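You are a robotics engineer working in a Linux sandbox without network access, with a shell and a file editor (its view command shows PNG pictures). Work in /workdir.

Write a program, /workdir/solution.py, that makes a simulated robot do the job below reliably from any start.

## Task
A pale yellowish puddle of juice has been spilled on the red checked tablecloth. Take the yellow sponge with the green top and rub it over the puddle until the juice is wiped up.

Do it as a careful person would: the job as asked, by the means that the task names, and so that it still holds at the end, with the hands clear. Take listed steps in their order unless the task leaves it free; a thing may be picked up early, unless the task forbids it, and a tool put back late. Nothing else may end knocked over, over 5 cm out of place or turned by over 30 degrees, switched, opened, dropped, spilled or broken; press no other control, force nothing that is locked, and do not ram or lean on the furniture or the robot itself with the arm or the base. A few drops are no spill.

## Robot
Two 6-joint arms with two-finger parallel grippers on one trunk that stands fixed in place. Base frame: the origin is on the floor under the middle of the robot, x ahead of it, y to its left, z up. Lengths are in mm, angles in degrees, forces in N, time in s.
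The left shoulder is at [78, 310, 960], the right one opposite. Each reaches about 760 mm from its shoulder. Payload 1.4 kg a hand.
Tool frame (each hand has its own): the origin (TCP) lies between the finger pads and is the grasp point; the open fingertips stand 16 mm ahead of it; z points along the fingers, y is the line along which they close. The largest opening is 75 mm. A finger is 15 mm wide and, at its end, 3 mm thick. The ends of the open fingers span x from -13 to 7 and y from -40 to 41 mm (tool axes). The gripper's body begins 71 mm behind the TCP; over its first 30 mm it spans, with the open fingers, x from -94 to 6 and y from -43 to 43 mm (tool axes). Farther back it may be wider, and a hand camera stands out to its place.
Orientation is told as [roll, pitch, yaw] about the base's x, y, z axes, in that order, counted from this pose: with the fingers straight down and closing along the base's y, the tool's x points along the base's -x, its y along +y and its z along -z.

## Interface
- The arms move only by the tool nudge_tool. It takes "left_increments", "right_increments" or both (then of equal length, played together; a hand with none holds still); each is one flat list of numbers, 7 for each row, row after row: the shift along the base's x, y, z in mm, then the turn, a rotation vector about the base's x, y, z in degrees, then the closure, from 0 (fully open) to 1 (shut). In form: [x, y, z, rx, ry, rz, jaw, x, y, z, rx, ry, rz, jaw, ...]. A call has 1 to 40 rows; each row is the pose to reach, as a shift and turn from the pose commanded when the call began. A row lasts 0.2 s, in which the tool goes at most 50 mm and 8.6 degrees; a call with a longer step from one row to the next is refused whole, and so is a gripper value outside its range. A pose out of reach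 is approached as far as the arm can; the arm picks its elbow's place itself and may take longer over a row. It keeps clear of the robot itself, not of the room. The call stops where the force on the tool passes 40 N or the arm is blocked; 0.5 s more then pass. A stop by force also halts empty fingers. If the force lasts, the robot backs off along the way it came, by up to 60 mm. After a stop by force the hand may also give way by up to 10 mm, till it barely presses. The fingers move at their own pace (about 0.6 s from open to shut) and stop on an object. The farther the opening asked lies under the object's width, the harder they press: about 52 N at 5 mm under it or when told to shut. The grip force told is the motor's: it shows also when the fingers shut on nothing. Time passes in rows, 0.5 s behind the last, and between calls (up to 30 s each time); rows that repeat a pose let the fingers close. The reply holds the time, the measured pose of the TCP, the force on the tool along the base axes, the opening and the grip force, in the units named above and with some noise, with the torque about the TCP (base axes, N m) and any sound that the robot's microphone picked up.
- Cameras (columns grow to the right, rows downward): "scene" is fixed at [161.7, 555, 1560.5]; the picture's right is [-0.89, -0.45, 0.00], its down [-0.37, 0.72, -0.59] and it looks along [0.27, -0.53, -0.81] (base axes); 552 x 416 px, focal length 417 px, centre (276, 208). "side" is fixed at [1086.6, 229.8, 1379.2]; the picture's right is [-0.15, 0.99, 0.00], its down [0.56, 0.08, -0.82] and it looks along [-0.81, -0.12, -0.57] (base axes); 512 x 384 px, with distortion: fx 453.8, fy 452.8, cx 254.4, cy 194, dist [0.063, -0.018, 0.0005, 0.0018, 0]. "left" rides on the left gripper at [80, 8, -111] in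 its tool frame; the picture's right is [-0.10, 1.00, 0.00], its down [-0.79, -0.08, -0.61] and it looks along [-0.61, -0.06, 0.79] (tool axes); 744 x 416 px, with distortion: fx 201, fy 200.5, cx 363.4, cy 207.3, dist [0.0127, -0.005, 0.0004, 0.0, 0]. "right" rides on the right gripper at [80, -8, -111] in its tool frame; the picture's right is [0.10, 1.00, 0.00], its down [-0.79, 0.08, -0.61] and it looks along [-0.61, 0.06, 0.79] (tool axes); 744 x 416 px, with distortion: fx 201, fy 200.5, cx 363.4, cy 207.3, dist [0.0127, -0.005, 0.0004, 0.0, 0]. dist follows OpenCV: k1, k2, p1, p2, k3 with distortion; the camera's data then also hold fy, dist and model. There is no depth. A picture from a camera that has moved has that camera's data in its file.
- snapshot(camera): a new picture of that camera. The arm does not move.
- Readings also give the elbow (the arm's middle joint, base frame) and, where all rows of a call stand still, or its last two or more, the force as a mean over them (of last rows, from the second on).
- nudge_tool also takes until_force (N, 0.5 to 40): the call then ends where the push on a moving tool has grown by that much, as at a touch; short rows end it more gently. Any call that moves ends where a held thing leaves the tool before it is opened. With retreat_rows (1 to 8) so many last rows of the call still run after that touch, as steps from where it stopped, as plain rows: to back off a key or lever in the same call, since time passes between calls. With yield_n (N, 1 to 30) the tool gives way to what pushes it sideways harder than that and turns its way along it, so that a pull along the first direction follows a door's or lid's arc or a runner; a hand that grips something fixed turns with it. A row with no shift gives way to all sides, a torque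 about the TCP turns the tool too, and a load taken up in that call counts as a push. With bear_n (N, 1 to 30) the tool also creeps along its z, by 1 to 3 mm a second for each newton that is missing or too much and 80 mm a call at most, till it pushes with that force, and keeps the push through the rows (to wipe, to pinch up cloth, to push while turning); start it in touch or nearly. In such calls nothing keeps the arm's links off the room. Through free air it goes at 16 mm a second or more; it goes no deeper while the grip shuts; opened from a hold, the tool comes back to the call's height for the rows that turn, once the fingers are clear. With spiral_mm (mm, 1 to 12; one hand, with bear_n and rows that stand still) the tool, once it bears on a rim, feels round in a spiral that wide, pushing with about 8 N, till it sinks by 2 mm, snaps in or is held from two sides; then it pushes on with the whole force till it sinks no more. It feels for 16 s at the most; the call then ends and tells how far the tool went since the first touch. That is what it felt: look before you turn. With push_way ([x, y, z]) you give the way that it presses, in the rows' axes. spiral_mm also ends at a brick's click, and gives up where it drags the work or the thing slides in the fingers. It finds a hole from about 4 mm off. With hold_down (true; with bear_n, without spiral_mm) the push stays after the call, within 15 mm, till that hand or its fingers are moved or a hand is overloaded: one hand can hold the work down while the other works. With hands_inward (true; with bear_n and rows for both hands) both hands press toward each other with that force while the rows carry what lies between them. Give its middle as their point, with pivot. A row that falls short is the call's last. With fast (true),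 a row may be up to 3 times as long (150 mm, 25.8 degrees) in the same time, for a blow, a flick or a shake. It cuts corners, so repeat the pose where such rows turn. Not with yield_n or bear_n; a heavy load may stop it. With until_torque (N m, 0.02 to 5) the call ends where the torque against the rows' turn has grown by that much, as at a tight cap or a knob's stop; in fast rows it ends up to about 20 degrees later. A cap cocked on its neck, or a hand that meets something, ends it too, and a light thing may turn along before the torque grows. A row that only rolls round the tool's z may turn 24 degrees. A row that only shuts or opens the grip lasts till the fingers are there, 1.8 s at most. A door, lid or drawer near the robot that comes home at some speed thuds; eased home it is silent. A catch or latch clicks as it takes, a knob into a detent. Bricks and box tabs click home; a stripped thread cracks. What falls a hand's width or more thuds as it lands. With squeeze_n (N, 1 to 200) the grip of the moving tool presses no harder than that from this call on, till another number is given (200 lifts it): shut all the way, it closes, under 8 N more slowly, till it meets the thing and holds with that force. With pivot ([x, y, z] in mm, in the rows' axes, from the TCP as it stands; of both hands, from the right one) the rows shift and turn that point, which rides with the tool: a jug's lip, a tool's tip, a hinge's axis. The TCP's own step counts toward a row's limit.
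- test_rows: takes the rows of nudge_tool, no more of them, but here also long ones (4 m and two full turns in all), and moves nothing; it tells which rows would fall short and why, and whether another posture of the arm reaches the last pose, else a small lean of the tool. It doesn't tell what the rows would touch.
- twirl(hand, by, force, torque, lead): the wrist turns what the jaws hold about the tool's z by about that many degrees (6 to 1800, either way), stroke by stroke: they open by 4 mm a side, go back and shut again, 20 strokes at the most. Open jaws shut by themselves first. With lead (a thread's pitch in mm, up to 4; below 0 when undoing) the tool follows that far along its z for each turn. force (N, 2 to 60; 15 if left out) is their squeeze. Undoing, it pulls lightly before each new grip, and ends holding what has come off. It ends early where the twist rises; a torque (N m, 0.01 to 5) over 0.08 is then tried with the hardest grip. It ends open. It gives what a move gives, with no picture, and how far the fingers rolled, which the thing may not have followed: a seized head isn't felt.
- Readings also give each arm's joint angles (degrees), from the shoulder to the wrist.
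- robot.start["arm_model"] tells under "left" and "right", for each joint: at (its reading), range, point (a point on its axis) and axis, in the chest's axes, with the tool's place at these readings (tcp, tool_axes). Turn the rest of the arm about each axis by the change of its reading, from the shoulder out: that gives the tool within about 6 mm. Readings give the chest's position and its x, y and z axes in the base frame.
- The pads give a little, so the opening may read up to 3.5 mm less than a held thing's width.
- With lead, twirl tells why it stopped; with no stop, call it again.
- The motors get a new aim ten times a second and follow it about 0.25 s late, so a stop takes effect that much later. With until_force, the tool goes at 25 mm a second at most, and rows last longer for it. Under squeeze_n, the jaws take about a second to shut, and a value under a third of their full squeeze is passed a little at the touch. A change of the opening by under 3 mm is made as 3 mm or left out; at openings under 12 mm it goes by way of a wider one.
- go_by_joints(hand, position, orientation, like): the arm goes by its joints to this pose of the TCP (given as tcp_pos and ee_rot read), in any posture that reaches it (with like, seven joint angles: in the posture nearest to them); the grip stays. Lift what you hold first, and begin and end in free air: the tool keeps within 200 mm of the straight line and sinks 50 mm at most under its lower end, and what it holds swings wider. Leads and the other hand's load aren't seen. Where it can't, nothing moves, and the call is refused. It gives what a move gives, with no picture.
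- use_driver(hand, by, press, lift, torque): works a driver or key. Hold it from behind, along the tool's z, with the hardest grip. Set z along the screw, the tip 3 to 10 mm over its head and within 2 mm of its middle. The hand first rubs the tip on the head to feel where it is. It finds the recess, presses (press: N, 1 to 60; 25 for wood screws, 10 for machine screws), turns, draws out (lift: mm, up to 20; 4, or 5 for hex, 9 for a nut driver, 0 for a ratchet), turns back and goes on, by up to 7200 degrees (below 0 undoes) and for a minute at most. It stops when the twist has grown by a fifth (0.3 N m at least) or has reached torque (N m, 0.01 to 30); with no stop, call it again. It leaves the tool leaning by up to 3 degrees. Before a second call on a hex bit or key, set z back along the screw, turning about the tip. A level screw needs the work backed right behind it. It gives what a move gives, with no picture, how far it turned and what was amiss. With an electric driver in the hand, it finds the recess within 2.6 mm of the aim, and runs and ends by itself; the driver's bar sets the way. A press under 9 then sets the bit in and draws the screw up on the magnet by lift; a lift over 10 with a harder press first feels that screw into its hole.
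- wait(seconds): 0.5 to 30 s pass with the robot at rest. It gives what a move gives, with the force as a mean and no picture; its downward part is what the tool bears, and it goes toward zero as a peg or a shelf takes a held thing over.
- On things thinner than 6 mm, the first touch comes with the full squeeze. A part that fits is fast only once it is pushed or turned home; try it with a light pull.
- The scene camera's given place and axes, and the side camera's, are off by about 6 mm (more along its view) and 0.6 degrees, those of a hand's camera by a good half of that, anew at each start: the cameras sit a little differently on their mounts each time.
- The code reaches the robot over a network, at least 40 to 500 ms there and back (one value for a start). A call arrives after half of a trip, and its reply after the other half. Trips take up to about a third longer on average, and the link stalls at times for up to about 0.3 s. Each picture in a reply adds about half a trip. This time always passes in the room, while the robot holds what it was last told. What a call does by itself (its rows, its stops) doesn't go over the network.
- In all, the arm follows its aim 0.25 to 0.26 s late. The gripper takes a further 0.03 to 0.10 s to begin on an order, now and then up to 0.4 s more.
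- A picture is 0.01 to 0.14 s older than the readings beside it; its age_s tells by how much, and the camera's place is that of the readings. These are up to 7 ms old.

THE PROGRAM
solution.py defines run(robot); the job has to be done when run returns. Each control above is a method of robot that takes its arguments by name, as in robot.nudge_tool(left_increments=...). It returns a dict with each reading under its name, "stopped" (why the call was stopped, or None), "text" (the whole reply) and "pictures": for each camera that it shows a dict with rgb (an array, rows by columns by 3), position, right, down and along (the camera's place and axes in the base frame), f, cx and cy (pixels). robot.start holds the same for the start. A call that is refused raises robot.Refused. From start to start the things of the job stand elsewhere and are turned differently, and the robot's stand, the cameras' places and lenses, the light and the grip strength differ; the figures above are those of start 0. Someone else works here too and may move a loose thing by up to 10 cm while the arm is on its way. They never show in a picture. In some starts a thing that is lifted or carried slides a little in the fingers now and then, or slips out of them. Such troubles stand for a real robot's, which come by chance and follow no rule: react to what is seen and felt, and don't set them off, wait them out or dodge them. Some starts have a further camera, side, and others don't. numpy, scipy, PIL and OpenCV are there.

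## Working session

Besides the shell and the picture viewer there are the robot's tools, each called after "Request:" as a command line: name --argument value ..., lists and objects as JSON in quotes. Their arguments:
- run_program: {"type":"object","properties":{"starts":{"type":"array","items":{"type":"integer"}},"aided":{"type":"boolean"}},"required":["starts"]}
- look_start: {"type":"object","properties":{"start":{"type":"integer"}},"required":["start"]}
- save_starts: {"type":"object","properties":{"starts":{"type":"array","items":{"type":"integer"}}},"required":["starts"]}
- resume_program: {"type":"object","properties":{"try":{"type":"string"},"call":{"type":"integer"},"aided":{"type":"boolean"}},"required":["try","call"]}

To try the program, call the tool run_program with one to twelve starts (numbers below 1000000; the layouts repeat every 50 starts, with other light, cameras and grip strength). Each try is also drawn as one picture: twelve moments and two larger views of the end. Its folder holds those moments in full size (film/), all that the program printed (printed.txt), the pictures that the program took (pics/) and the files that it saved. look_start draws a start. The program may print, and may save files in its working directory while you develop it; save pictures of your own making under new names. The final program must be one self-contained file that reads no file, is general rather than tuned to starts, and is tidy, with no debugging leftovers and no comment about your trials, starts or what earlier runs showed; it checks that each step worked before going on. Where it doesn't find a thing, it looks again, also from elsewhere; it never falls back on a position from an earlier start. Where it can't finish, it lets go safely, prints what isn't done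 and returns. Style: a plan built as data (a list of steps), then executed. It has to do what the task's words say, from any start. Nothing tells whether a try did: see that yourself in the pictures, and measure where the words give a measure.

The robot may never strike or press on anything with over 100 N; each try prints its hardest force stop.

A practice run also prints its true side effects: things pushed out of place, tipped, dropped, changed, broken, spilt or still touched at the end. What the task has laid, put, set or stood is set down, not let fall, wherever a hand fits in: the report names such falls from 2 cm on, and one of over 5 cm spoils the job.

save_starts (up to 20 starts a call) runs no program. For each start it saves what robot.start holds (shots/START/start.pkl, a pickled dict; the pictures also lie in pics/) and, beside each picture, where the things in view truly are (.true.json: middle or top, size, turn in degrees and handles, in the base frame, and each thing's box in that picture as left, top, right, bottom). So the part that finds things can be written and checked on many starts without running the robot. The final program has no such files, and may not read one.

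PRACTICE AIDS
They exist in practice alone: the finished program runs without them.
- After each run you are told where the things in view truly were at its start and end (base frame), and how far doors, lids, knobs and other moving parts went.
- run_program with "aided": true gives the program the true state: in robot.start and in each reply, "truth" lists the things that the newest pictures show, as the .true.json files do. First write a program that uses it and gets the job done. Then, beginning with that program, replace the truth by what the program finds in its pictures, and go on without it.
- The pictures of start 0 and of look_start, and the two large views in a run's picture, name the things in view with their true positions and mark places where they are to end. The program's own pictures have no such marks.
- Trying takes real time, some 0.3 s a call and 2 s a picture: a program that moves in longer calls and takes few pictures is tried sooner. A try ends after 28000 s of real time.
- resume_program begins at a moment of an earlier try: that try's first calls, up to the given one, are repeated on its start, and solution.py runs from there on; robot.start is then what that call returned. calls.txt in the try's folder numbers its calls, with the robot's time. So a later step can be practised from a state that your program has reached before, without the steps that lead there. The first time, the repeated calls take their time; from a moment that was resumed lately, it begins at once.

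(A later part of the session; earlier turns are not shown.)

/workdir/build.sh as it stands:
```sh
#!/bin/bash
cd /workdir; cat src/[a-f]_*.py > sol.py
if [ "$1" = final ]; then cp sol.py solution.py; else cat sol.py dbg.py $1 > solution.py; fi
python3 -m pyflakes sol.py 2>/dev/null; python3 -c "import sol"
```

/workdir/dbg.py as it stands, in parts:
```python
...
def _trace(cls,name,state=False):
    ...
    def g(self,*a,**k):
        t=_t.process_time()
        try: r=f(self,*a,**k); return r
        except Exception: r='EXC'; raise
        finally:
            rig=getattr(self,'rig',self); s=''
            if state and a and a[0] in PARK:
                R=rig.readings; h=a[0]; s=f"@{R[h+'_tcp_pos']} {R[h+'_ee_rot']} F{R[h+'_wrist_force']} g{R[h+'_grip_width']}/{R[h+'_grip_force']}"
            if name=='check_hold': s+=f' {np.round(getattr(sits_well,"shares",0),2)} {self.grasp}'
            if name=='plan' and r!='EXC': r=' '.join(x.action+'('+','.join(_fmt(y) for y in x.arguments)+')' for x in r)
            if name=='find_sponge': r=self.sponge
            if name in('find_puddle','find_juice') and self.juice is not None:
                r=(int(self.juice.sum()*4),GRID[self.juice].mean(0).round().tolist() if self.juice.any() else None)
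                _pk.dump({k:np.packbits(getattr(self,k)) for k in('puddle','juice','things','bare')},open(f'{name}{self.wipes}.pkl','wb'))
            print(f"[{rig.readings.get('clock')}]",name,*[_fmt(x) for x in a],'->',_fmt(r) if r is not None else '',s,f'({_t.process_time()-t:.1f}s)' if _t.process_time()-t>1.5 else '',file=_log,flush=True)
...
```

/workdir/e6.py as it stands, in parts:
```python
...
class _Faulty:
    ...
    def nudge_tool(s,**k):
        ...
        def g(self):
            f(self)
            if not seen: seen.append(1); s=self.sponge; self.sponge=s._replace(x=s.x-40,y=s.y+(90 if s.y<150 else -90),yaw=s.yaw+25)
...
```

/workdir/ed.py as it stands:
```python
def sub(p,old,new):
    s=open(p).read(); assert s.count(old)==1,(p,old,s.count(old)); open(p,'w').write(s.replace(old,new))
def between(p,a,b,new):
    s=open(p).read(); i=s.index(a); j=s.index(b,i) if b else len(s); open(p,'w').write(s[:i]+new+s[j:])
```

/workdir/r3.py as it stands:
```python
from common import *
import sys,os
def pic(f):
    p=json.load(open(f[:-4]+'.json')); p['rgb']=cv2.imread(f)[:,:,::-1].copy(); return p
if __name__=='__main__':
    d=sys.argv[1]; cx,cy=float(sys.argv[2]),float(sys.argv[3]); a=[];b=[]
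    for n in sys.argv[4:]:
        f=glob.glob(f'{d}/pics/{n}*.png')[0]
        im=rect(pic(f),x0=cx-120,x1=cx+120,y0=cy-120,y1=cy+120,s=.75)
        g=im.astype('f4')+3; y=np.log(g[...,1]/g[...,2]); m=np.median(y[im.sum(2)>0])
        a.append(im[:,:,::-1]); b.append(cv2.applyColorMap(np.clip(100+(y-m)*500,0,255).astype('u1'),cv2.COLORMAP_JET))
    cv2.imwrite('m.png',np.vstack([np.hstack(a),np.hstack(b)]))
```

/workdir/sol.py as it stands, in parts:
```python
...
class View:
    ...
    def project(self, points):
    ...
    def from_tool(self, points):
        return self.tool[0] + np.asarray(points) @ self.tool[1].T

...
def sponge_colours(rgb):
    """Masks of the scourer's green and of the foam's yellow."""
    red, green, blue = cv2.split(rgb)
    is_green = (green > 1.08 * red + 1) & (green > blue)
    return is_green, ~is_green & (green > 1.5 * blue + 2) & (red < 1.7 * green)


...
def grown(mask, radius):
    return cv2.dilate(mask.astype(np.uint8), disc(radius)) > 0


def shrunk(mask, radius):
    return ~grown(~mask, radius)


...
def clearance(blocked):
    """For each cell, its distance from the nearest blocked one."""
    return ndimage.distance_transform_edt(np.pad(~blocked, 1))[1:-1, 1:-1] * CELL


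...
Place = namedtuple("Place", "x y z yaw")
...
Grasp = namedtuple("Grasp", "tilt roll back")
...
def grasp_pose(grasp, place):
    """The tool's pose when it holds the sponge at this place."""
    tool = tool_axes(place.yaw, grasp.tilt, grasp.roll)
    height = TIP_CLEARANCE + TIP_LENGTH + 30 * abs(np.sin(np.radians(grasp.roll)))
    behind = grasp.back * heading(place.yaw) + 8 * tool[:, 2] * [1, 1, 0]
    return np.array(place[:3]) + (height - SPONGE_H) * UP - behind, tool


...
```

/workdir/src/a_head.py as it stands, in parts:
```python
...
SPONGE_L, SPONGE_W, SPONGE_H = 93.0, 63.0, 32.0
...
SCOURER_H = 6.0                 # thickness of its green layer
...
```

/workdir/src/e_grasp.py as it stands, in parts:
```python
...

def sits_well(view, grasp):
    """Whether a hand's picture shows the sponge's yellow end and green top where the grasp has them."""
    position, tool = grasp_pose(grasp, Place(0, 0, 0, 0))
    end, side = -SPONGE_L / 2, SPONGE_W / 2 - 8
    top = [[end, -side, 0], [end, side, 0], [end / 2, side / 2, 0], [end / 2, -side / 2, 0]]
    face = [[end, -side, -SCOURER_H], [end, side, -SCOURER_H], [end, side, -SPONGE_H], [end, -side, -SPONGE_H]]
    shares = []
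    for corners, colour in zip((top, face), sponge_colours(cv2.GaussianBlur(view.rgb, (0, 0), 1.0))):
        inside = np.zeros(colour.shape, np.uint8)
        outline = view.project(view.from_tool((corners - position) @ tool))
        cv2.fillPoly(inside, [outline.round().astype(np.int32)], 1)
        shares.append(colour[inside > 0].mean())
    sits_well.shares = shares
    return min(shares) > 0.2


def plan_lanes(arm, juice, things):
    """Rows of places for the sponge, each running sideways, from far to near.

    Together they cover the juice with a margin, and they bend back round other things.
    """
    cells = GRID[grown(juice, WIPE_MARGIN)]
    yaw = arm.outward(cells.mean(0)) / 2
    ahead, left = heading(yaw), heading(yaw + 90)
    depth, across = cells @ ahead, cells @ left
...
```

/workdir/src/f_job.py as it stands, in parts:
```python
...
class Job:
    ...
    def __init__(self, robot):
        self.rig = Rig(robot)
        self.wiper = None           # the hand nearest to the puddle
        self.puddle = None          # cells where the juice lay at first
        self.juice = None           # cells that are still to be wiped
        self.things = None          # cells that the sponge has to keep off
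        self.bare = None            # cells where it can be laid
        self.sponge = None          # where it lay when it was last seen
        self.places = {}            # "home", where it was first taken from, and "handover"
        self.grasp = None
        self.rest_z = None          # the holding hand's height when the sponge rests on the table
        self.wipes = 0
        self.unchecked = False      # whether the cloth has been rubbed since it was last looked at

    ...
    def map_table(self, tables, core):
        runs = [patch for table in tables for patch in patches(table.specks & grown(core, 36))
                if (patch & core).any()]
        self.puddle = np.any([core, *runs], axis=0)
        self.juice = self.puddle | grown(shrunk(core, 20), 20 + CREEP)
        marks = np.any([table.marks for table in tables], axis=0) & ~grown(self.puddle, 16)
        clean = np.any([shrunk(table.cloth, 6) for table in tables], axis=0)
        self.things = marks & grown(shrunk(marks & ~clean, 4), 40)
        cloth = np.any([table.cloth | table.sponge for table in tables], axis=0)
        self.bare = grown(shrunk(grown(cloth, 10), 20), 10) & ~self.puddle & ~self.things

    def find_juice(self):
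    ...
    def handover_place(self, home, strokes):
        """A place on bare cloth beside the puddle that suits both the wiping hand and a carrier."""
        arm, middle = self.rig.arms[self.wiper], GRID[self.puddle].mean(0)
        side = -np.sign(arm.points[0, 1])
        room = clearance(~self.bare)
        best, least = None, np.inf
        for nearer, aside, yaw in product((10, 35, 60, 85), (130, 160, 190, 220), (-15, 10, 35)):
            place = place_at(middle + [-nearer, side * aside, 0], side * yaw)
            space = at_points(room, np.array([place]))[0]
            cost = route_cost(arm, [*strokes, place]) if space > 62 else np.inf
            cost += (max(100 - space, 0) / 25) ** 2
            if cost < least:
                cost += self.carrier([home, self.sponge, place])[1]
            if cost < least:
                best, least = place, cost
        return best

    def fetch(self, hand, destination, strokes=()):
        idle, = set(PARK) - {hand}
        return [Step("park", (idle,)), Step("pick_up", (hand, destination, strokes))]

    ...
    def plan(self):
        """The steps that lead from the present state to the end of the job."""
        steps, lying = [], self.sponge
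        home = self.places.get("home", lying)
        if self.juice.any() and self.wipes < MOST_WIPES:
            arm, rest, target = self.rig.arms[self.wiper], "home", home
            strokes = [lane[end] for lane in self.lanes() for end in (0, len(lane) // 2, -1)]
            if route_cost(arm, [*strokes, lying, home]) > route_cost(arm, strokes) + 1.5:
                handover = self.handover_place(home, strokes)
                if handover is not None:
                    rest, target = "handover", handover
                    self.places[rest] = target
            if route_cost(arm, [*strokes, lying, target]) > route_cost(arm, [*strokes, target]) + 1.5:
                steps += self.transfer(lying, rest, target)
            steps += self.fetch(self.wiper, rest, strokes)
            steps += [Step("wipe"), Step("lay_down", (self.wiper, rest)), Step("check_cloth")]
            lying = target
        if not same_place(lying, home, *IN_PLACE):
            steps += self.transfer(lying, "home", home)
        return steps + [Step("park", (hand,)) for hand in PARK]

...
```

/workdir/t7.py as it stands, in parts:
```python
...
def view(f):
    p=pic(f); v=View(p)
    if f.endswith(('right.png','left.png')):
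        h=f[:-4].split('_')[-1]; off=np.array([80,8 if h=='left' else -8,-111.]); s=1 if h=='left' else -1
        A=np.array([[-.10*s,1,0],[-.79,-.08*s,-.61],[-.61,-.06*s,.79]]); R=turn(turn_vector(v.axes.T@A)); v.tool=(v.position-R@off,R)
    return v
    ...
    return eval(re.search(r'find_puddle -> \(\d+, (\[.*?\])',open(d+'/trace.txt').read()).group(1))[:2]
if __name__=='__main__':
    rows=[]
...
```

View /workdir/m.png

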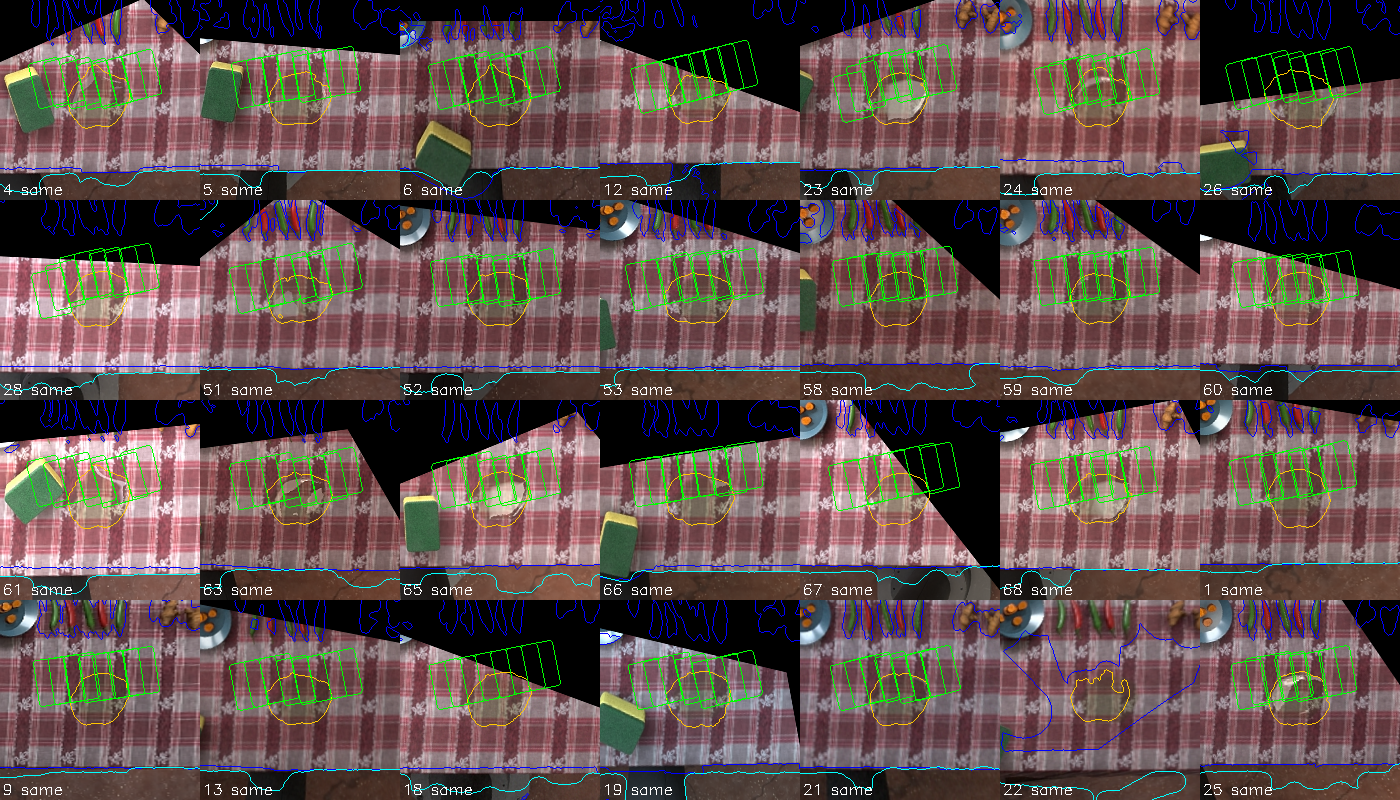

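```bash
cd /workdir; python3 - <<'E'
from ed import *
sub('src/e_grasp.py','    sits_well.shares = shares\n','')
E
./build.sh e6.py; echo built
```

```text
built
```

Request:
run_program --starts '[1,4,7,14,22,28,29,6]'

```text
start 1: the program ran to its end; ended at 187 s after 111 calls; force stops 0; side effects: none; picture: runs/017_start1/film.png
truly, at the start (base frame, mm): sponge middle [409.0, 221.0, 776.0]; ginger slice middle [649.0, 219.0, 768.0], turned -20.0 degrees; ginger slice middle [654.0, 248.0, 773.0], turned -170.0 degrees; ginger slice middle [652.0, 248.0, 768.0], turned -90.0 degrees; turmeric slice middle [652.0, 120.0, 768.0], turned 120.0 degrees; white saucer middle [665.0, 230.0, 769.0], turned -90.0 degrees; turmeric slice middle [647.0, 86.0, 767.0], turned 50.0 degrees; candle middle [640.0, 365.0, 782.0], turned -90.0 degrees; ginger slice middle [677.0, 209.0, 767.0], turned 50.0 degrees; turmeric slice middle [669.0, 103.0, 773.0], turned -170.0 degrees; ginger slice middle [683.0, 240.0, 768.0], turned 120.0 degrees; blue saucer middle [665.0, 95.0, 769.0], turned -90.0 degrees; turmeric slice middle [667.0, 100.0, 768.0], turned -90.0 degrees; turmeric slice middle [676.0, 78.0, 769.0], turned -20.0 degrees; chilli middle [658.0, -34.0, 763.0], turned -93.0 degrees; chilli middle [659.0, -73.0, 763.0], turned -95.0 degrees
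truly, at the end (base frame, mm): sponge middle [407.0, 221.0, 776.0]; white lid middle [655.0, -385.0, 875.0], turned -90.0 degrees; empty jar middle [655.0, -385.0, 819.0], turned -90.0 degrees; turmeric root middle [648.0, -281.0, 768.0], turned -90.0 degrees; candle middle [640.0, 365.0, 782.0], turned -90.0 degrees; measuring jug middle [705.0, -500.0, 818.0], turned -30.0 degrees; turmeric root middle [660.0, -234.0, 768.0], turned -90.0 degrees; lemon wedge middle [671.0, 582.0, 770.0], turned -85.0 degrees
MODE noside
Done: the juice is wiped up and the sponge is put back

start 4: the program ran to its end; ended at 115 s after 64 calls; force stops 0; side effects: none; picture: runs/017_start4/film.png
truly, at the start (base frame, mm): sponge middle [565.0, 98.0, 776.0]; turmeric slice middle [702.0, 170.0, 768.0], turned 120.0 degrees; turmeric slice middle [697.0, 136.0, 767.0], turned 50.0 degrees; ginger slice middle [699.0, 269.0, 768.0], turned -20.0 degrees; ginger slice middle [704.0, 297.0, 773.0], turned -170.0 degrees; ginger slice middle [702.0, 298.0, 768.0], turned -90.0 degrees; turmeric slice middle [719.0, 153.0, 773.0], turned -170.0 degrees; blue saucer middle [715.0, 145.0, 769.0], turned -90.0 degrees; turmeric slice middle [718.0, 150.0, 768.0], turned -90.0 degrees; white saucer middle [715.0, 280.0, 769.0], turned -90.0 degrees; ginger slice middle [727.0, 259.0, 767.0], turned 50.0 degrees; turmeric slice middle [726.0, 128.0, 769.0], turned -20.0 degrees; chilli middle [709.0, 47.0, 764.0], turned -90.0 degrees; ginger slice middle [733.0, 290.0, 768.0], turned 120.0 degrees; candle middle [690.0, 415.0, 782.0], turned -90.0 degrees
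truly, at the end (base frame, mm): sponge middle [560.0, 94.0, 776.0]; white lid middle [705.0, -335.0, 875.0], turned -90.0 degrees; empty jar middle [705.0, -335.0, 819.0], turned -90.0 degrees
MODE noside
Done: the juice is wiped up and the sponge is put back

start 7: the program ran to its end; ended at 216 s after 118 calls; force stops 0; side effects: none; picture: runs/017_start7/film.png
truly, at the start (base frame, mm): sponge middle [642.0, 13.0, 776.0]
truly, at the end (base frame, mm): sponge middle [639.0, 11.0, 776.0]
MODE noside
Done: the juice is wiped up and the sponge is put back

start 14: the program ran to its end; ended at 203 s after 113 calls; force stops 0; side effects: none; picture: runs/017_start14/film.png
truly, at the start (base frame, mm): sponge middle [565.0, 71.0, 776.0]
truly, at the end (base frame, mm): sponge middle [563.0, 75.0, 776.0]
MODE noside
Done: the juice is wiped up and the sponge is put back

start 22: the program ran to its end; ended at 106 s after 65 calls; force stops 0; side effects: sponge was laid on the spill, not wiped over it; picture: runs/017_start22/film.png
truly, at the start (base frame, mm): sponge middle [445.0, 164.0, 776.0]; chilli middle [708.0, -135.0, 763.0], turned -89.0 degrees; chilli middle [709.0, -101.0, 764.0], turned -90.0 degrees; chilli middle [709.0, -73.0, 763.0], turned -95.0 degrees; chilli middle [708.0, -34.0, 763.0], turned -93.0 degrees; chilli middle [709.0, -3.0, 764.0], turned -90.0 degrees; turmeric root middle [710.0, -234.0, 768.0], turned -90.0 degrees
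truly, at the end (base frame, mm): sponge middle [445.0, 164.0, 776.0]; white lid middle [705.0, -385.0, 875.0], turned -90.0 degrees; empty jar middle [705.0, -385.0, 819.0], turned -90.0 degrees
MODE blind
Setback: the sponge lies out of the right hand's reach
Setback: the sponge lies out of the right hand's reach
Setback: the sponge lies out of the right hand's reach
Setback: the sponge lies out of the right hand's reach
Setback: the sponge lies out of the right hand's reach
Setback: the sponge lies out of the right hand's reach
Setback: the sponge lies out of the right hand's reach
Setback: the sponge lies out of the right hand's reach
Setback: the sponge lies out of the right hand's reach
Setback: the sponge lies out of the right hand's reach
Setback: the sponge lies out of the right hand's reach
Setback: the sponge lies out of the right hand's reach
Setback: the sponge lies out of the right hand's reach
Setback: the sponge lies out of the right hand's reach
Not done: the juice is not all wiped up

start 28: the program ran to its end; ended at 212 s after 114 calls; force stops 0; side effects: none; picture: runs/017_start28/film.png
truly, at the start (base frame, mm): sponge middle [515.0, 243.0, 776.0]
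truly, at the end (base frame, mm): sponge middle [516.0, 242.0, 776.0]
MODE blind
Done: the juice is wiped up and the sponge is put back

start 29: the program ran to its end; ended at 229 s after 138 calls; force stops 0; side effects: none; picture: runs/017_start29/film.png
truly, at the start (base frame, mm): sponge middle [554.0, 194.0, 776.0]; ginger slice middle [699.0, 219.0, 768.0], turned -20.0 degrees; ginger slice middle [704.0, 247.0, 773.0], turned -170.0 degrees; ginger slice middle [702.0, 248.0, 768.0], turned -90.0 degrees; turmeric slice middle [702.0, 120.0, 768.0], turned 120.0 degrees; candle middle [690.0, 365.0, 782.0], turned -90.0 degrees; white saucer middle [715.0, 230.0, 769.0], turned -90.0 degrees; turmeric slice middle [697.0, 86.0, 767.0], turned 50.0 degrees; ginger slice middle [727.0, 209.0, 767.0], turned 50.0 degrees
truly, at the end (base frame, mm): sponge middle [551.0, 195.0, 776.0]; white lid middle [705.0, -385.0, 875.0], turned -90.0 degrees; empty jar middle [705.0, -385.0, 819.0], turned -90.0 degrees
MODE blind
Setback: the sponge does not sit in the left hand
Done: the juice is wiped up and the sponge is put back

start 6: the program ran to its end; ended at 150 s after 89 calls; force stops 0; side effects: none; picture: runs/017_start6/film.png
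truly, at the start (base frame, mm): sponge middle [453.0, 57.0, 776.0]; turmeric slice middle [697.0, 136.0, 767.0], turned 50.0 degrees; turmeric slice middle [702.0, 170.0, 768.0], turned 120.0 degrees; chilli middle [709.0, 47.0, 764.0], turned -90.0 degrees; blue saucer middle [715.0, 145.0, 769.0], turned -90.0 degrees
truly, at the end (base frame, mm): sponge middle [452.0, 55.0, 776.0]; white lid middle [705.0, -335.0, 875.0], turned -90.0 degrees; empty jar middle [705.0, -335.0, 819.0], turned -90.0 degrees
MODE carry
INJECT drop
Setback: the sponge does not sit in the right hand
Done: the juice is wiped up and the sponge is put back
```

```bash
cd /workdir; grep -v -e stroke -e withdraw runs/017_start22/trace.txt | cut -c1-200 | head -24; echo; grep -n -B8 -A12 "check_hold.*EXC" runs/017_start29/trace.txt | cut -c1-190
```

```text
[1.5] move left [270.0, 520.0, 960.0] .. ->  @[267.5, 517.7, 961.5] [-0.1, 0.1, 0.2] F[-2.7, -3.9, -2.6] g74.9/0.1 
[4.0] move right [300.0, -400.0, 960.0] .. ->  @[299.5, -401.1, 959.5] [0.0, -0.2, -0.1] F[-3.6, 2.3, -1.6] g74.9/0.1 
[6.8] move left [370.0, 330.0, 930.0] .. ->  @[373.2, 332.6, 928.0] [-0.2, -19.7, -0.4] F[3.8, 0.8, 1.0] g74.9/0.0 
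[9.6] move left [270.0, 520.0, 960.0] .. ->  @[269.1, 520.0, 961.0] [0.5, -0.6, 0.5] F[-2.0, -1.8, -4.3] g74.9/0.1 
[13.6] move right [471.3, -58.3, 865.0] .. ->  @[469.5, -56.4, 868.1] [0.3, -20.0, 30.2] F[-7.6, -4.2, 0.0] g74.9/0.2 
[17.7] move right [300.0, -400.0, 960.0] .. ->  @[301.1, -399.9, 953.1] [0.4, 0.5, 0.3] F[1.8, 0.0, -0.6] g74.9/0.0 
[17.7] find_puddle -> (17716, [544.0, -78.0, 760.0])  (1.8s)
[20.7] move left [370.0, 330.0, 930.0] .. ->  @[370.3, 330.3, 928.0] [-0.1, -19.3, -0.6] F[2.9, 1.0, 0.3] g74.9/0.2 
[24.1] move left [270.0, 520.0, 960.0] .. ->  @[268.7, 515.1, 961.3] [0.3, -0.8, 0.5] F[-2.8, -3.3, -2.0] g74.9/0.1 
[24.1] find_sponge -> P(433,170,792.0,-25)  
[24.1] handover_place P(433,170,792.0,-25) [P(522,-171,792.0,12)] ->   
[24.1] plan -> park(left) pick_up(right,home,[P(522,-171,792.0,12)]) wipe() lay_down(right,home) check_cloth() park(left) park(right)  (4.1s)
[24.1] pick_up right home [P(522,-171,792.0,12)] -> EXC  
[24.1] let_go ->   
[31.7] move left [370.0, 330.0, 930.0] .. ->  @[371.3, 333.4, 932.6] [-0.3, -19.5, -0.4] F[0.7, 1.1, 0.6] g74.9/0.0 
[35.1] move left [270.0, 520.0, 960.0] .. ->  @[271.2, 518.7, 956.5] [0.2, -0.7, 0.5] F[-5.4, -4.9, -3.3] g74.9/0.0 
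[35.1] find_sponge -> P(433,170,792.0,-25)  
[35.1] handover_place P(433,170,792.0,-25) [P(522,-171,792.0,12)] ->   
[35.1] plan -> park(left) pick_up(right,home,[P(522,-171,792.0,12)]) wipe() lay_down(right,home) check_cloth() park(left) park(right)  
[35.1] pick_up right home [P(522,-171,792.0,12)] -> EXC  
[35.1] let_go ->   
[38.1] move left [370.0, 330.0, 930.0] .. ->  @[369.0, 331.5, 929.4] [0.0, -19.2, -0.3] F[6.1, 1.4, 2.1] g74.9/0.1 
[41.6] move left [270.0, 520.0, 960.0] .. ->  @[268.6, 518.3, 960.7] [0.4, -0.6, 0.4] F[-5.2, -3.7, -1.7] g74.9/0.0 
[41.6] find_sponge -> P(433,170,792.0,-25)  

21-[39.2] approach left [552.9, 191.7, 843.9] .. ->  @[550.5, 190.0, 831.7] [-1.6, -9.2, -44.8] F[15.4, -2.7, -0.5] g75.1/0.2 
22-[39.2] measure_sponge left -> P(556,192,797.0,-44)  
23-   stroke [557.5, 191.6, 842.5] [0.9, -10.9, -43.9] [-5.7, 1.6, -0.5] 75.1 0.0
24-[42.0] approach left [555.0, 193.0, 833.0] .. ->  @[557.5, 191.6, 842.5] [0.9, -10.9, -43.9] F[-5.7, 1.6, -0.5] g75.1/0.0 
25-[42.0] measure_sponge left -> P(555,192,796.6,-44)  
26-[46.7] lower_to left 790.6 ->  @[558.7, 191.5, 790.7] [1.1, -11.2, -43.9] F[-2.4, 0.4, 1.7] g75.1/0.1 
27-[47.9] set_opening left 36.0 ->  @[559.2, 191.5, 792.5] [1.1, -11.3, -43.9] F[0.2, 0.2, 2.2] g37.4/7.9 
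28-[47.9] check_hold left ->  @[559.2, 191.5, 792.5] [1.1, -11.3, -43.9] F[0.2, 0.2, 2.2] g37.4/7.9 0 Grasp(tilt=10, roll=0, back=0) 
29:[49.5] check_hold left -> EXC @[555.2, 192.1, 822.3] [0.5, -10.1, -43.8] F[-8.0, 2.2, -1.8] g37.4/6.8 0 Grasp(tilt=10, roll=0, back=0) 
30-[49.5] pick_up left handover () -> EXC  (1.6s)
31-[53.4] lower_to left 794.6 ->  @[558.5, 191.8, 797.0] [1.0, -10.9, -43.9] F[1.1, -0.5, 1.1] g37.4/7.4 
32-[54.5] set_opening left 75.0 ->  @[558.4, 191.8, 796.3] [1.0, -10.9, -43.9] F[1.5, 1.1, 0.8] g75.1/0.1 
33-[58.9] withdraw left ->  @[507.7, 236.6, 856.7] [0.5, -9.4, -43.7] F[-0.4, 0.3, -2.0] g75.1/0.1 
34-[61.7] move left [270.0, 520.0, 960.0] .. ->  @[272.8, 519.1, 964.0] [0.0, -1.1, -0.1] F[3.1, 1.6, 0.3] g75.1/0.0 
35-[61.7] let_go ->   
36-[64.4] move left [370.0, 330.0, 930.0] .. ->  @[371.4, 329.7, 934.9] [0.2, -19.9, -0.3] F[5.4, 1.3, 2.5] g75.1/0.1 
37-[64.4] withdraw left ->  @[371.4, 329.7, 934.9] [0.2, -19.9, -0.3] F[5.4, 1.3, 2.5] g75.1/0.1 
38-[67.0] move left [270.0, 520.0, 960.0] .. ->  @[269.7, 519.5, 962.1] [0.1, -0.5, 0.3] F[-4.1, -4.9, -2.4] g75.1/0.0 
39-[67.0] find_sponge -> P(555,192,796.6,-44)  
40-[67.0] handover_place P(555,192,796.6,-44) [P(506,-201,792.0,11)] -> P(493,52,792.0,10)  
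41-[67.0] plan -> park(right) pick_up(left,handover,()) lay_down(left,handover) park(left) pick_up(right,handover,[P(506,-201,792.0,11)]) wipe() lay_down(right,handover) check_cloth() park(r
```

```bash
cd /workdir; ls runs/017_start29/pics/*left.png | head -14 | tr '\n' ' '; grep -n "snapshot" runs/017_start29/calls.txt | head -16; cat > t17.py <<'E'
from t7 import *
def draw(f,grasp):
    v=view(f); position,tool=grasp_pose(grasp,Place(0,0,0,0)); im=v.rgb.clip(0,255).astype('u1')[:,:,::-1].copy()
    end, side = -SPONGE_L / 2, SPONGE_W / 2 - 8
    top = [[end, -side, 0], [end, side, 0], [end / 2, side / 2, 0], [end / 2, -side / 2, 0]]
    face = [[end, -side, -SCOURER_H], [end, side, -SCOURER_H], [end, side, -SPONGE_H], [end, -side, -SPONGE_H]]
    for c in(top,face): cv2.polylines(im,[v.project(v.from_tool((c-position)@tool)).round().astype('i4')],True,(255,0,255),1)
    cv2.putText(im,f.split('/')[-1]+str(sits_well(v,grasp)),(205,110),0,.5,(255,255,255)); return im[90:,200:540]
if __name__=='__main__':
    d=sys.argv[1]; g=Grasp(*map(float,sys.argv[2].split(',')))
    cv2.imwrite('m.png',np.hstack([draw(d+'/pics/'+n+'.png',g) for n in sys.argv[3:]]))
E
```

```text
runs/017_start29/pics/000_left.png runs/017_start29/pics/006_left.png runs/017_start29/pics/015_left.png runs/017_start29/pics/020_left.png runs/017_start29/pics/022_left.png runs/017_start29/pics/025_left.png runs/017_start29/pics/031_left.png runs/017_start29/pics/033_left.png runs/017_start29/pics/045_left.png runs/017_start29/pics/049_left.png runs/017_start29/pics/052_left.png runs/017_start29/pics/054_left.png runs/017_start29/pics/059_left.png runs/017_start29/pics/061_left.png 3:3 5.5 s snapshot
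5:5 8.1 s snapshot
8:8 14.8 s snapshot
10:10 18.4 s snapshot
12:12 21.1 s snapshot
15:15 35.4 s snapshot
17:17 39.4 s snapshot
19:19 42.1 s snapshot
24:24 48.0 s snapshot
26:26 49.7 s snapshot
34:34 61.9 s snapshot
36:36 64.5 s snapshot
39:39 72.0 s snapshot
41:41 75.3 s snapshot
43:43 78.0 s snapshot
47:47 82.6 s snapshot
```

```bash
cd /workdir; python3 t17.py runs/017_start29 10,0,0 031_left 033_left 059_left 061_left
```

```text
(no output)
```

View /workdir/m.png

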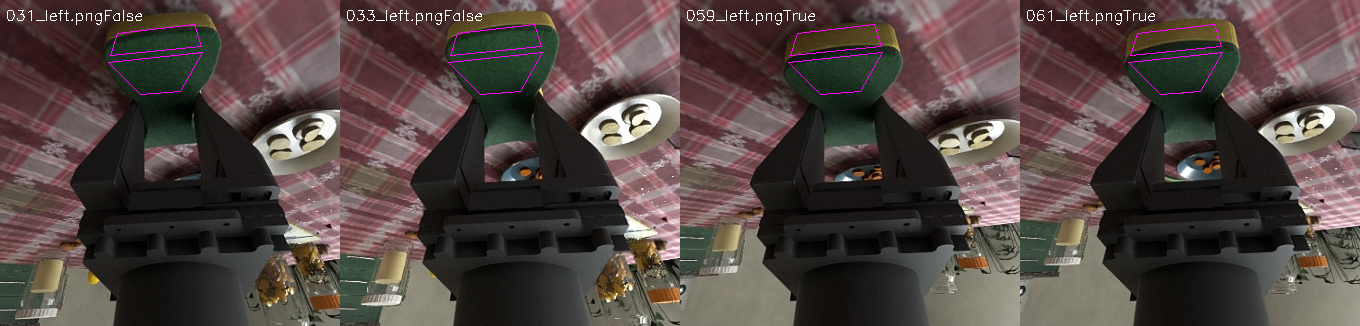

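```bash
cd /workdir; python3 - <<'E'
from ed import *
s=open('src/e_grasp.py').read()
a=s.index('def sits_well'); b=s.index('def plan_lanes')
s=s[:a]+'''def sits_well(view, grasp):
    """Whether a hand's picture shows the sponge's green top and yellow end about where the grasp has them."""
    end, side = -SPONGE_L / 2, SPONGE_W / 2 - 8
    top = [[end, -side, 0], [end, side, 0], [end / 2, side / 2, 0], [end / 2, -side / 2, 0]]
    face = [[end, -side, -SCOURER_H], [end, side, -SCOURER_H], [end, side, -SPONGE_H], [end, -side, -SPONGE_H]]
    green, yellow = sponge_colours(cv2.GaussianBlur(view.rgb, (0, 0), 1.0))

    def shows(colour, corners, slide):
        position, tool = grasp_pose(grasp, Place(slide, 0, 0, 0))
        inside = np.zeros(colour.shape, np.uint8)
        outline = view.project(view.from_tool((corners - position) @ tool))
        cv2.fillPoly(inside, [outline.round().astype(np.int32)], 1)
        return colour[inside > 0].mean() > 0.2

    return any(shows(green, top, slide) and shows(yellow, face, slide) for slide in (0, 8))


'''+s[b:]
open('src/e_grasp.py','w').write(s)
sub('src/f_job.py','        self.bare = None            # cells where it can be laid\n','        self.cloth = None           # cells that have been seen to be cloth\n')
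sub('src/f_job.py','''        cloth = np.any([table.cloth | table.sponge for table in tables], axis=0)
        self.bare = grown(shrunk(grown(cloth, 10), 20), 10) & ~self.puddle & ~self.things
''','''        self.cloth = np.any([table.cloth | table.sponge for table in tables], axis=0)
''')
sub('src/f_job.py','''        room = clearance(~self.bare)
''','''        bare = grown(shrunk(grown(self.cloth, 10), 20), 10)
        room = clearance(~bare | self.puddle | self.things)
''')
sub('src/f_job.py','''    def fetch(self''','''    def find_handover(self, home, strokes):
        """Find a handover place, mapping more of the cloth as long as there is none."""
        place, looks = self.handover_place(home, strokes), self.looks()
        while place is None and (views := next(looks, None)) is not None:
            for table in map(TableMap, views):
                self.cloth |= table.cloth | table.sponge
            place = self.handover_place(home, strokes)
        return place

    def fetch(self''')
sub('src/f_job.py','handover = self.handover_place(home, strokes)\n                if','handover = self.find_handover(home, strokes)\n                if')
sub('dbg.py',"'things','bare')","'things','cloth')")
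E
./build.sh e6.py; python3 t17.py runs/017_start29 10,0,0 031_left 033_left 059_left 061_left
cat > t18.py <<'E'
# sits_well on the pictures that failed the check in earlier runs
from t7 import *
out=[]
for d in sorted(glob.glob('runs/01[1-7]*')):
    try: L=open(d+'/trace.txt').read().split('\n')
    except: continue
    fs=glob.glob(d+'/pics/*.png')
    for l in L:
        m=re.match(r'\[(.*?)\] check_hold (\w+) -> EXC @(\[.*?\]).* g([\d.]+)/([\d.]+).*Grasp\(tilt=(.*), roll=(.*), back=(.*)\)',l)
        if m and float(m[5])>2:
            p=np.array(eval(m[3])); c=[f for f in fs if f.endswith(m[2]+'.png')]
            f=min(c,key=lambda f:np.linalg.norm(view(f).tool[0]-p)); g=Grasp(*map(float,m.group(6,7,8)))
            from t17 import draw
            out.append(draw(f,g)[:200]); print(d,f.split('/')[-1],sits_well(view(f),g))
while len(out)%4: out.append(out[0]*0)
cv2.imwrite('m.png',np.vstack([np.hstack(out[k:k+4]) for k in range(0,len(out),4)]))
E
python3 t18.py
```

```text
runs/017_start29 033_left.png True
```

View /workdir/m.png

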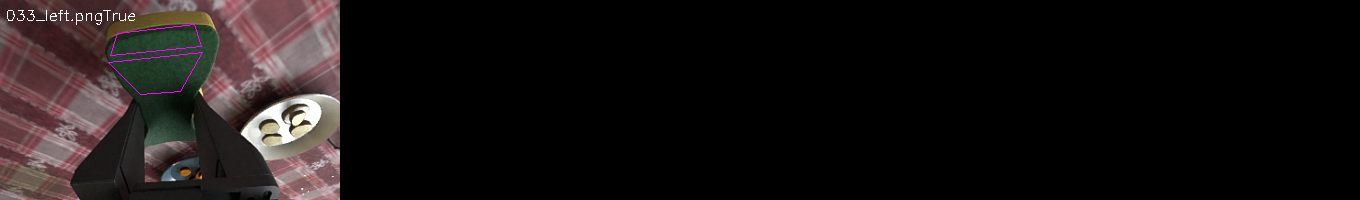

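```bash
cd /workdir; sed -i 's/for slide in (0, 8))/for slide in (0, 8, -8))/' src/e_grasp.py; ./build.sh e6.py; grep -l "sits_well" t*.py; cat > t18.py <<'E'
# sits_well on all pictures taken while holding, in the runs that went wrong
from t7 import *
from t17 import draw
out=[]
for d in sorted(glob.glob('runs/011*')):
    L=open(d+'/trace.txt').read().split('\n'); fs=glob.glob(d+'/pics/*.png'); res=[]
    V={f:view(f) for f in fs if f.endswith(('left.png','right.png'))}
    for l in L:
        m=re.match(r'\[(.*?)\] check_hold (\w+) -> .*?@(\[.*?\]).* g([\d.]+)/([\d.]+).*Grasp\(tilt=(.*), roll=(.*), back=(.*)\)',l)
        if m and float(m[5])>2:
            p=np.array(eval(m[3])); c=[f for f in V if f.endswith(m[2]+'.png')]
            f=min(c,key=lambda f:np.linalg.norm(V[f].tool[0]-p)); g=Grasp(*map(float,m.group(6,7,8)))
            if np.linalg.norm(V[f].tool[0]-p)<4:
                ok=sits_well(V[f],g); res.append(int(ok))
                if not ok and res.count(0)<3: out.append(draw(f,g)[:200])
    print(d,''.join(map(str,res)))
while len(out)%4 or not out: out.append(np.zeros((200,340,3),'u1'))
cv2.imwrite('m.png',np.vstack([np.hstack(out[k:k+4]) for k in range(0,len(out),4)]))
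E
python3 t18.py; grep -h check_hold runs/011_start*/trace.txt | head -2
```

```text
t17.py
t18.py
runs/011_start0 1111111111111
runs/011_start12 1111111111111111111111111111111111111111111111111111111111111111111111111111111111111111111111111111
runs/011_start14 1111111111111111110
runs/011_start24 
runs/011_start27 1111111111111
runs/011_start4 1111111111111
runs/011_start5 1011111111111111111111111111111111111111111111
runs/011_start7 1111111111111111111
[24.7] check_hold right ->  @[522.2, 5.2, 787.7] [0.1, -20.7, 53.2] F[1.8, 0.5, 0.7] g35.8/7.9 [1.   0.85] Grasp(tilt=20, roll=0, back=0) 
[26.4] check_hold right ->  @[517.3, 0.8, 813.9] [1.0, -18.4, 52.9] F[-4.5, -3.0, -3.9] g35.5/7.7 [1.   0.67] Grasp(tilt=20, roll=0, back=0) 
```

View /workdir/m.png

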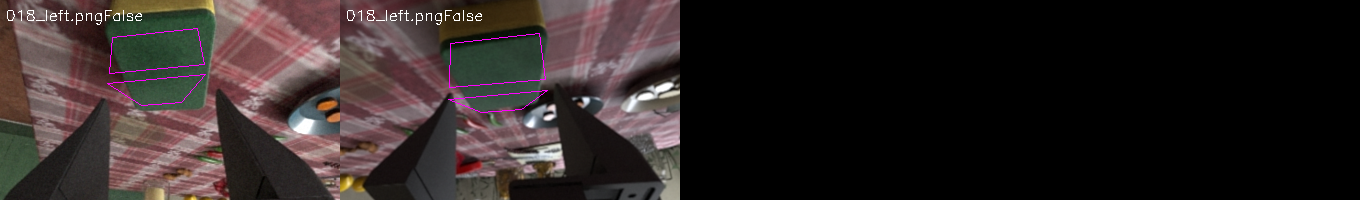

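```bash
cd /workdir; grep -h "check_hold.*EXC" runs/0{08,09,10,11,12,13}*/trace.txt | cut -c1-170 | head; cat runs/011*/printed.txt | sort | uniq -c
```

```text
[30.4] check_hold left -> EXC @[624.0, 233.1, 785.0] [-3.6, -40.6, 66.5] F[-5.1, 2.0, 0.2] g36.0/0.4 0 Grasp(tilt=40, roll=-4, back=0) 
      5 Done: the juice is wiped up and the sponge is put back
      2 Not done: the juice is not all wiped up
      1 Not done: the juice is not all wiped up; the sponge is not back in its place
      6 Setback: some juice is left
      1 Setback: the left arm stopped in row 10 (left hand): the held thing left the tool; the commanded pose is now the measured one
      1 Setback: the left arm stopped in row 8 (left hand): the held thing left the tool; the commanded pose is now the measured one
      2 Setback: the left arm stopped in row 9 (left hand): the held thing left the tool; the commanded pose is now the measured one
     13 Setback: the left hand does not see the sponge
      1 Setback: the right hand does not see the sponge
      1 Setback: the sponge does not lie at its handover place
      1 Setback: the sponge does not sit in the left hand
     13 Setback: the sponge was not found
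```

Request:
run_program --starts '[22,29,8,11,18,25]'

```text
start 22: the program ran to its end; ended at 204 s after 122 calls; force stops 0; side effects: none; picture: runs/018_start22/film.png
truly, at the start (base frame, mm): sponge middle [445.0, 164.0, 776.0]; chilli middle [708.0, -135.0, 763.0], turned -89.0 degrees; chilli middle [709.0, -101.0, 764.0], turned -90.0 degrees; chilli middle [709.0, -73.0, 763.0], turned -95.0 degrees; chilli middle [708.0, -34.0, 763.0], turned -93.0 degrees; chilli middle [709.0, -3.0, 764.0], turned -90.0 degrees; turmeric root middle [710.0, -234.0, 768.0], turned -90.0 degrees
truly, at the end (base frame, mm): sponge middle [446.0, 164.0, 776.0]; white lid middle [705.0, -385.0, 875.0], turned -90.0 degrees; empty jar middle [705.0, -385.0, 819.0], turned -90.0 degrees
MODE blind
Done: the juice is wiped up and the sponge is put back

start 29: the program ran to its end; ended at 189 s after 114 calls; force stops 0; side effects: none; picture: runs/018_start29/film.png
truly, at the start (base frame, mm): sponge middle [554.0, 194.0, 776.0]; ginger slice middle [699.0, 219.0, 768.0], turned -20.0 degrees; ginger slice middle [704.0, 247.0, 773.0], turned -170.0 degrees; ginger slice middle [702.0, 248.0, 768.0], turned -90.0 degrees; turmeric slice middle [702.0, 120.0, 768.0], turned 120.0 degrees; candle middle [690.0, 365.0, 782.0], turned -90.0 degrees; white saucer middle [715.0, 230.0, 769.0], turned -90.0 degrees; turmeric slice middle [697.0, 86.0, 767.0], turned 50.0 degrees; ginger slice middle [727.0, 209.0, 767.0], turned 50.0 degrees
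truly, at the end (base frame, mm): sponge middle [546.0, 200.0, 776.0]; white lid middle [705.0, -385.0, 875.0], turned -90.0 degrees; empty jar middle [705.0, -385.0, 819.0], turned -90.0 degrees
MODE blind
Done: the juice is wiped up and the sponge is put back

start 8: the program ran to its end; ended at 167 s after 85 calls; force stops 0; side effects: none; picture: runs/018_start8/film.png
truly, at the start (base frame, mm): sponge middle [502.0, 71.0, 776.0]; ginger slice middle [649.0, 169.0, 768.0], turned -20.0 degrees; chilli middle [658.0, -185.0, 763.0], turned -89.0 degrees; turmeric slice middle [652.0, 70.0, 768.0], turned 120.0 degrees; ginger slice middle [654.0, 197.0, 773.0], turned -170.0 degrees; ginger slice middle [652.0, 198.0, 768.0], turned -90.0 degrees; turmeric slice middle [647.0, 36.0, 767.0], turned 50.0 degrees; chilli middle [659.0, -151.0, 764.0], turned -90.0 degrees; turmeric root middle [659.0, -284.0, 768.0], turned -90.0 degrees; chilli middle [659.0, -123.0, 763.0], turned -95.0 degrees; white saucer middle [665.0, 180.0, 769.0], turned -90.0 degrees; turmeric root middle [648.0, -331.0, 768.0], turned -90.0 degrees; turmeric slice middle [669.0, 53.0, 773.0], turned -170.0 degrees; white lid middle [655.0, -435.0, 875.0], turned -90.0 degrees; blue saucer middle [665.0, 45.0, 769.0], turned -90.0 degrees; chilli middle [658.0, -84.0, 763.0], turned -93.0 degrees
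truly, at the end (base frame, mm): sponge middle [498.0, 70.0, 776.0]; white lid middle [655.0, -435.0, 875.0], turned -90.0 degrees; empty jar middle [655.0, -435.0, 819.0], turned -90.0 degrees; turmeric root middle [648.0, -331.0, 768.0], turned -90.0 degrees; turmeric root middle [659.0, -284.0, 768.0], turned -90.0 degrees; lemon wedge middle [671.0, 531.0, 770.0], turned -85.0 degrees; lemon wedge middle [672.0, 577.0, 770.0], turned -98.0 degrees
MODE carry
INJECT drop
Setback: the sponge does not sit in the right hand
Done: the juice is wiped up and the sponge is put back

start 11: the program ran to its end; ended at 207 s after 120 calls; force stops 1, the hardest at 40 N; side effects: none; picture: runs/018_start11/film.png
truly, at the start (base frame, mm): sponge middle [531.0, 77.0, 776.0]; turmeric slice middle [647.0, 136.0, 767.0], turned 50.0 degrees; turmeric slice middle [652.0, 170.0, 768.0], turned 120.0 degrees; white lid middle [655.0, -335.0, 875.0], turned -90.0 degrees; chilli middle [659.0, 47.0, 764.0], turned -90.0 degrees; chilli middle [658.0, -85.0, 763.0], turned -89.0 degrees; turmeric slice middle [669.0, 153.0, 773.0], turned -170.0 degrees; blue saucer middle [665.0, 145.0, 769.0], turned -90.0 degrees; turmeric root middle [659.0, -184.0, 768.0], turned -90.0 degrees; turmeric root middle [648.0, -231.0, 768.0], turned -90.0 degrees; turmeric slice middle [668.0, 150.0, 768.0], turned -90.0 degrees; chilli middle [658.0, 16.0, 763.0], turned -93.0 degrees; chilli middle [659.0, -51.0, 764.0], turned -90.0 degrees; turmeric slice middle [676.0, 128.0, 769.0], turned -20.0 degrees; ginger slice middle [649.0, 269.0, 768.0], turned -20.0 degrees; chilli middle [659.0, -23.0, 763.0], turned -95.0 degrees
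truly, at the end (base frame, mm): sponge middle [524.0, 82.0, 776.0]; white lid middle [655.0, -335.0, 875.0], turned -90.0 degrees; empty jar middle [655.0, -335.0, 819.0], turned -90.0 degrees; candle middle [640.0, 415.0, 782.0], turned -90.0 degrees; measuring jug middle [705.0, -450.0, 818.0], turned -30.0 degrees; turmeric root middle [648.0, -231.0, 768.0], turned -90.0 degrees
MODE stale
Setback: the right arm stopped in row 3 (right hand): the force on the tool passed its limit at 40 N (the readings are from after the stop); the commanded pose is now the measured one
Done: the juice is wiped up and the sponge is put back

start 18: the program ran to its end; ended at 171 s after 113 calls; force stops 0; side effects: none; picture: runs/018_start18/film.png
truly, at the start (base frame, mm): sponge middle [501.0, 273.0, 776.0]
truly, at the end (base frame, mm): sponge middle [500.0, 270.0, 776.0]; empty jar middle [705.0, -385.0, 819.0], turned -90.0 degrees
MODE back
INJECT drop
Done: the juice is wiped up and the sponge is put back

start 25: the program ran to its end; ended at 176 s after 115 calls; force stops 0; side effects: none; picture: runs/018_start25/film.png
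truly, at the start (base frame, mm): sponge middle [635.0, 302.0, 776.0]
truly, at the end (base frame, mm): sponge middle [633.0, 302.0, 776.0]
MODE wipe
INJECT drop
Done: the juice is wiped up and the sponge is put back
```

```bash
cd /workdir; grep -n -B12 -A6 "passed its limit" runs/018_start11/trace.txt | cut -c1-175 | head -40; for s in 18 25; do echo; grep -A3 -B2 "left the tool" runs/018_start$s/trace.txt | cut -c1-170 | head -7; done
```

```text
82-[137.4] check_hold right ->  @[537.2, 24.4, 788.8] [-3.5, -30.9, 15.0] F[-9.7, -13.2, 3.8] g36.5/7.6 0 Grasp(tilt=30, roll=0, back=0) 
83-[140.4] check_hold right ->  @[521.4, 39.6, 833.7] [-1.3, -28.3, 15.5] F[-1.4, -0.1, -2.9] g36.5/7.3 0 Grasp(tilt=30, roll=0, back=0) 
84-[140.4] wipe ->   
85-[142.6] move right [484.7, 107.1, 818.5] .. ->  @[488.7, 111.6, 837.6] [1.1, -31.7, 34.0] F[5.2, 4.4, -0.1] g36.5/7.8 
86-[142.6] check_hold right ->  @[488.7, 111.6, 837.6] [1.1, -31.7, 34.0] F[5.2, 4.4, -0.1] g36.5/7.8 0 Grasp(tilt=30, roll=0, back=0) 
87-   stroke [483.3, 109.4, 811.6] [0.1, -29.9, 35.1] [0.3, 2.0, 1.6] 36.5 7.3
88-[145.2] approach right [484.7, 107.1, 808.5] .. ->  @[483.3, 109.4, 811.6] [0.1, -29.9, 35.1] F[0.3, 2.0, 1.6] g36.5/7.3 
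89-   stroke [485.2, 107.4, 803.9] [0.1, -30.4, 35.0] [-0.3, 0.1, 1.0] 36.5 7.7
90-[147.4] approach right [484.7, 107.1, 802.5] .. ->  @[485.2, 107.4, 803.9] [0.1, -30.4, 35.0] F[-0.3, 0.1, 1.0] g36.5/7.7 
91-[147.4] check_hold right ->  @[485.2, 107.4, 803.9] [0.1, -30.4, 35.0] F[-0.3, 0.1, 1.0] g36.5/7.7 0 Grasp(tilt=30, roll=0, back=0) 
92-[149.0] lower_to right 792.5 ->  @[485.9, 107.7, 794.2] [0.1, -30.3, 35.0] F[0.9, 1.5, 2.4] g36.5/7.1 
93-[150.1] set_opening right 75.0 ->  @[485.5, 107.1, 791.9] [-0.1, -30.1, 35.4] F[-3.8, -3.1, 1.3] g74.6/0.0 
94:   TEXT ['stops so far: 1, the hardest at 40 N', 'stopped in row 3 (right hand): the force on the tool passed its limit at 40 N (the readings are from after the stop); the 
95-[151.2] withdraw right -> EXC @[481.4, 105.0, 781.3] [-0.1, -29.7, 35.4] F[-0.5, -1.6, 1.2] g74.6/0.0 
96-[151.2] lay_down right handover -> EXC  
97-   TEXT ['stops so far: 1, the hardest at 40 N'] 74.6 0.0
98-   TEXT ['stops so far: 1, the hardest at 40 N'] 74.6 0.1
99-[156.0] withdraw right ->  @[427.5, 65.5, 855.7] [-0.1, -28.6, 35.6] F[0.1, 0.0, -2.9] g74.6/0.1 
100-   TEXT ['stops so far: 1, the hardest at 40 N'] 74.6 0.1
```

```bash
cd /workdir; awk '$2>148 && $2<153' runs/018_start11/calls.txt; cat > solution.py <<'E'
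import numpy as np
def run(robot):
    R=robot.start; print(R['right_tcp_pos'],R['right_grip_width'])
    h=np.array([np.cos(np.radians(35)),np.sin(np.radians(35)),0])
    for v in [[0,0,9],[0,0,9]]+[list(-8*h)]*4+[list(-16*h)]*2:
        R=robot.nudge_tool(right_increments=[float(x) for x in v]+[0,0,0,0]); print(np.round(v),R['right_tcp_pos'],R['right_wrist_force'],R['stopped'])
    R=robot.nudge_tool(right_increments=[0,0,30,0,0,0,0,0,0,70,0,0,0,0])
E
```

```text
85 149.0 s nudge_tool
86 150.1 s nudge_tool
87 151.2 s nudge_tool
```

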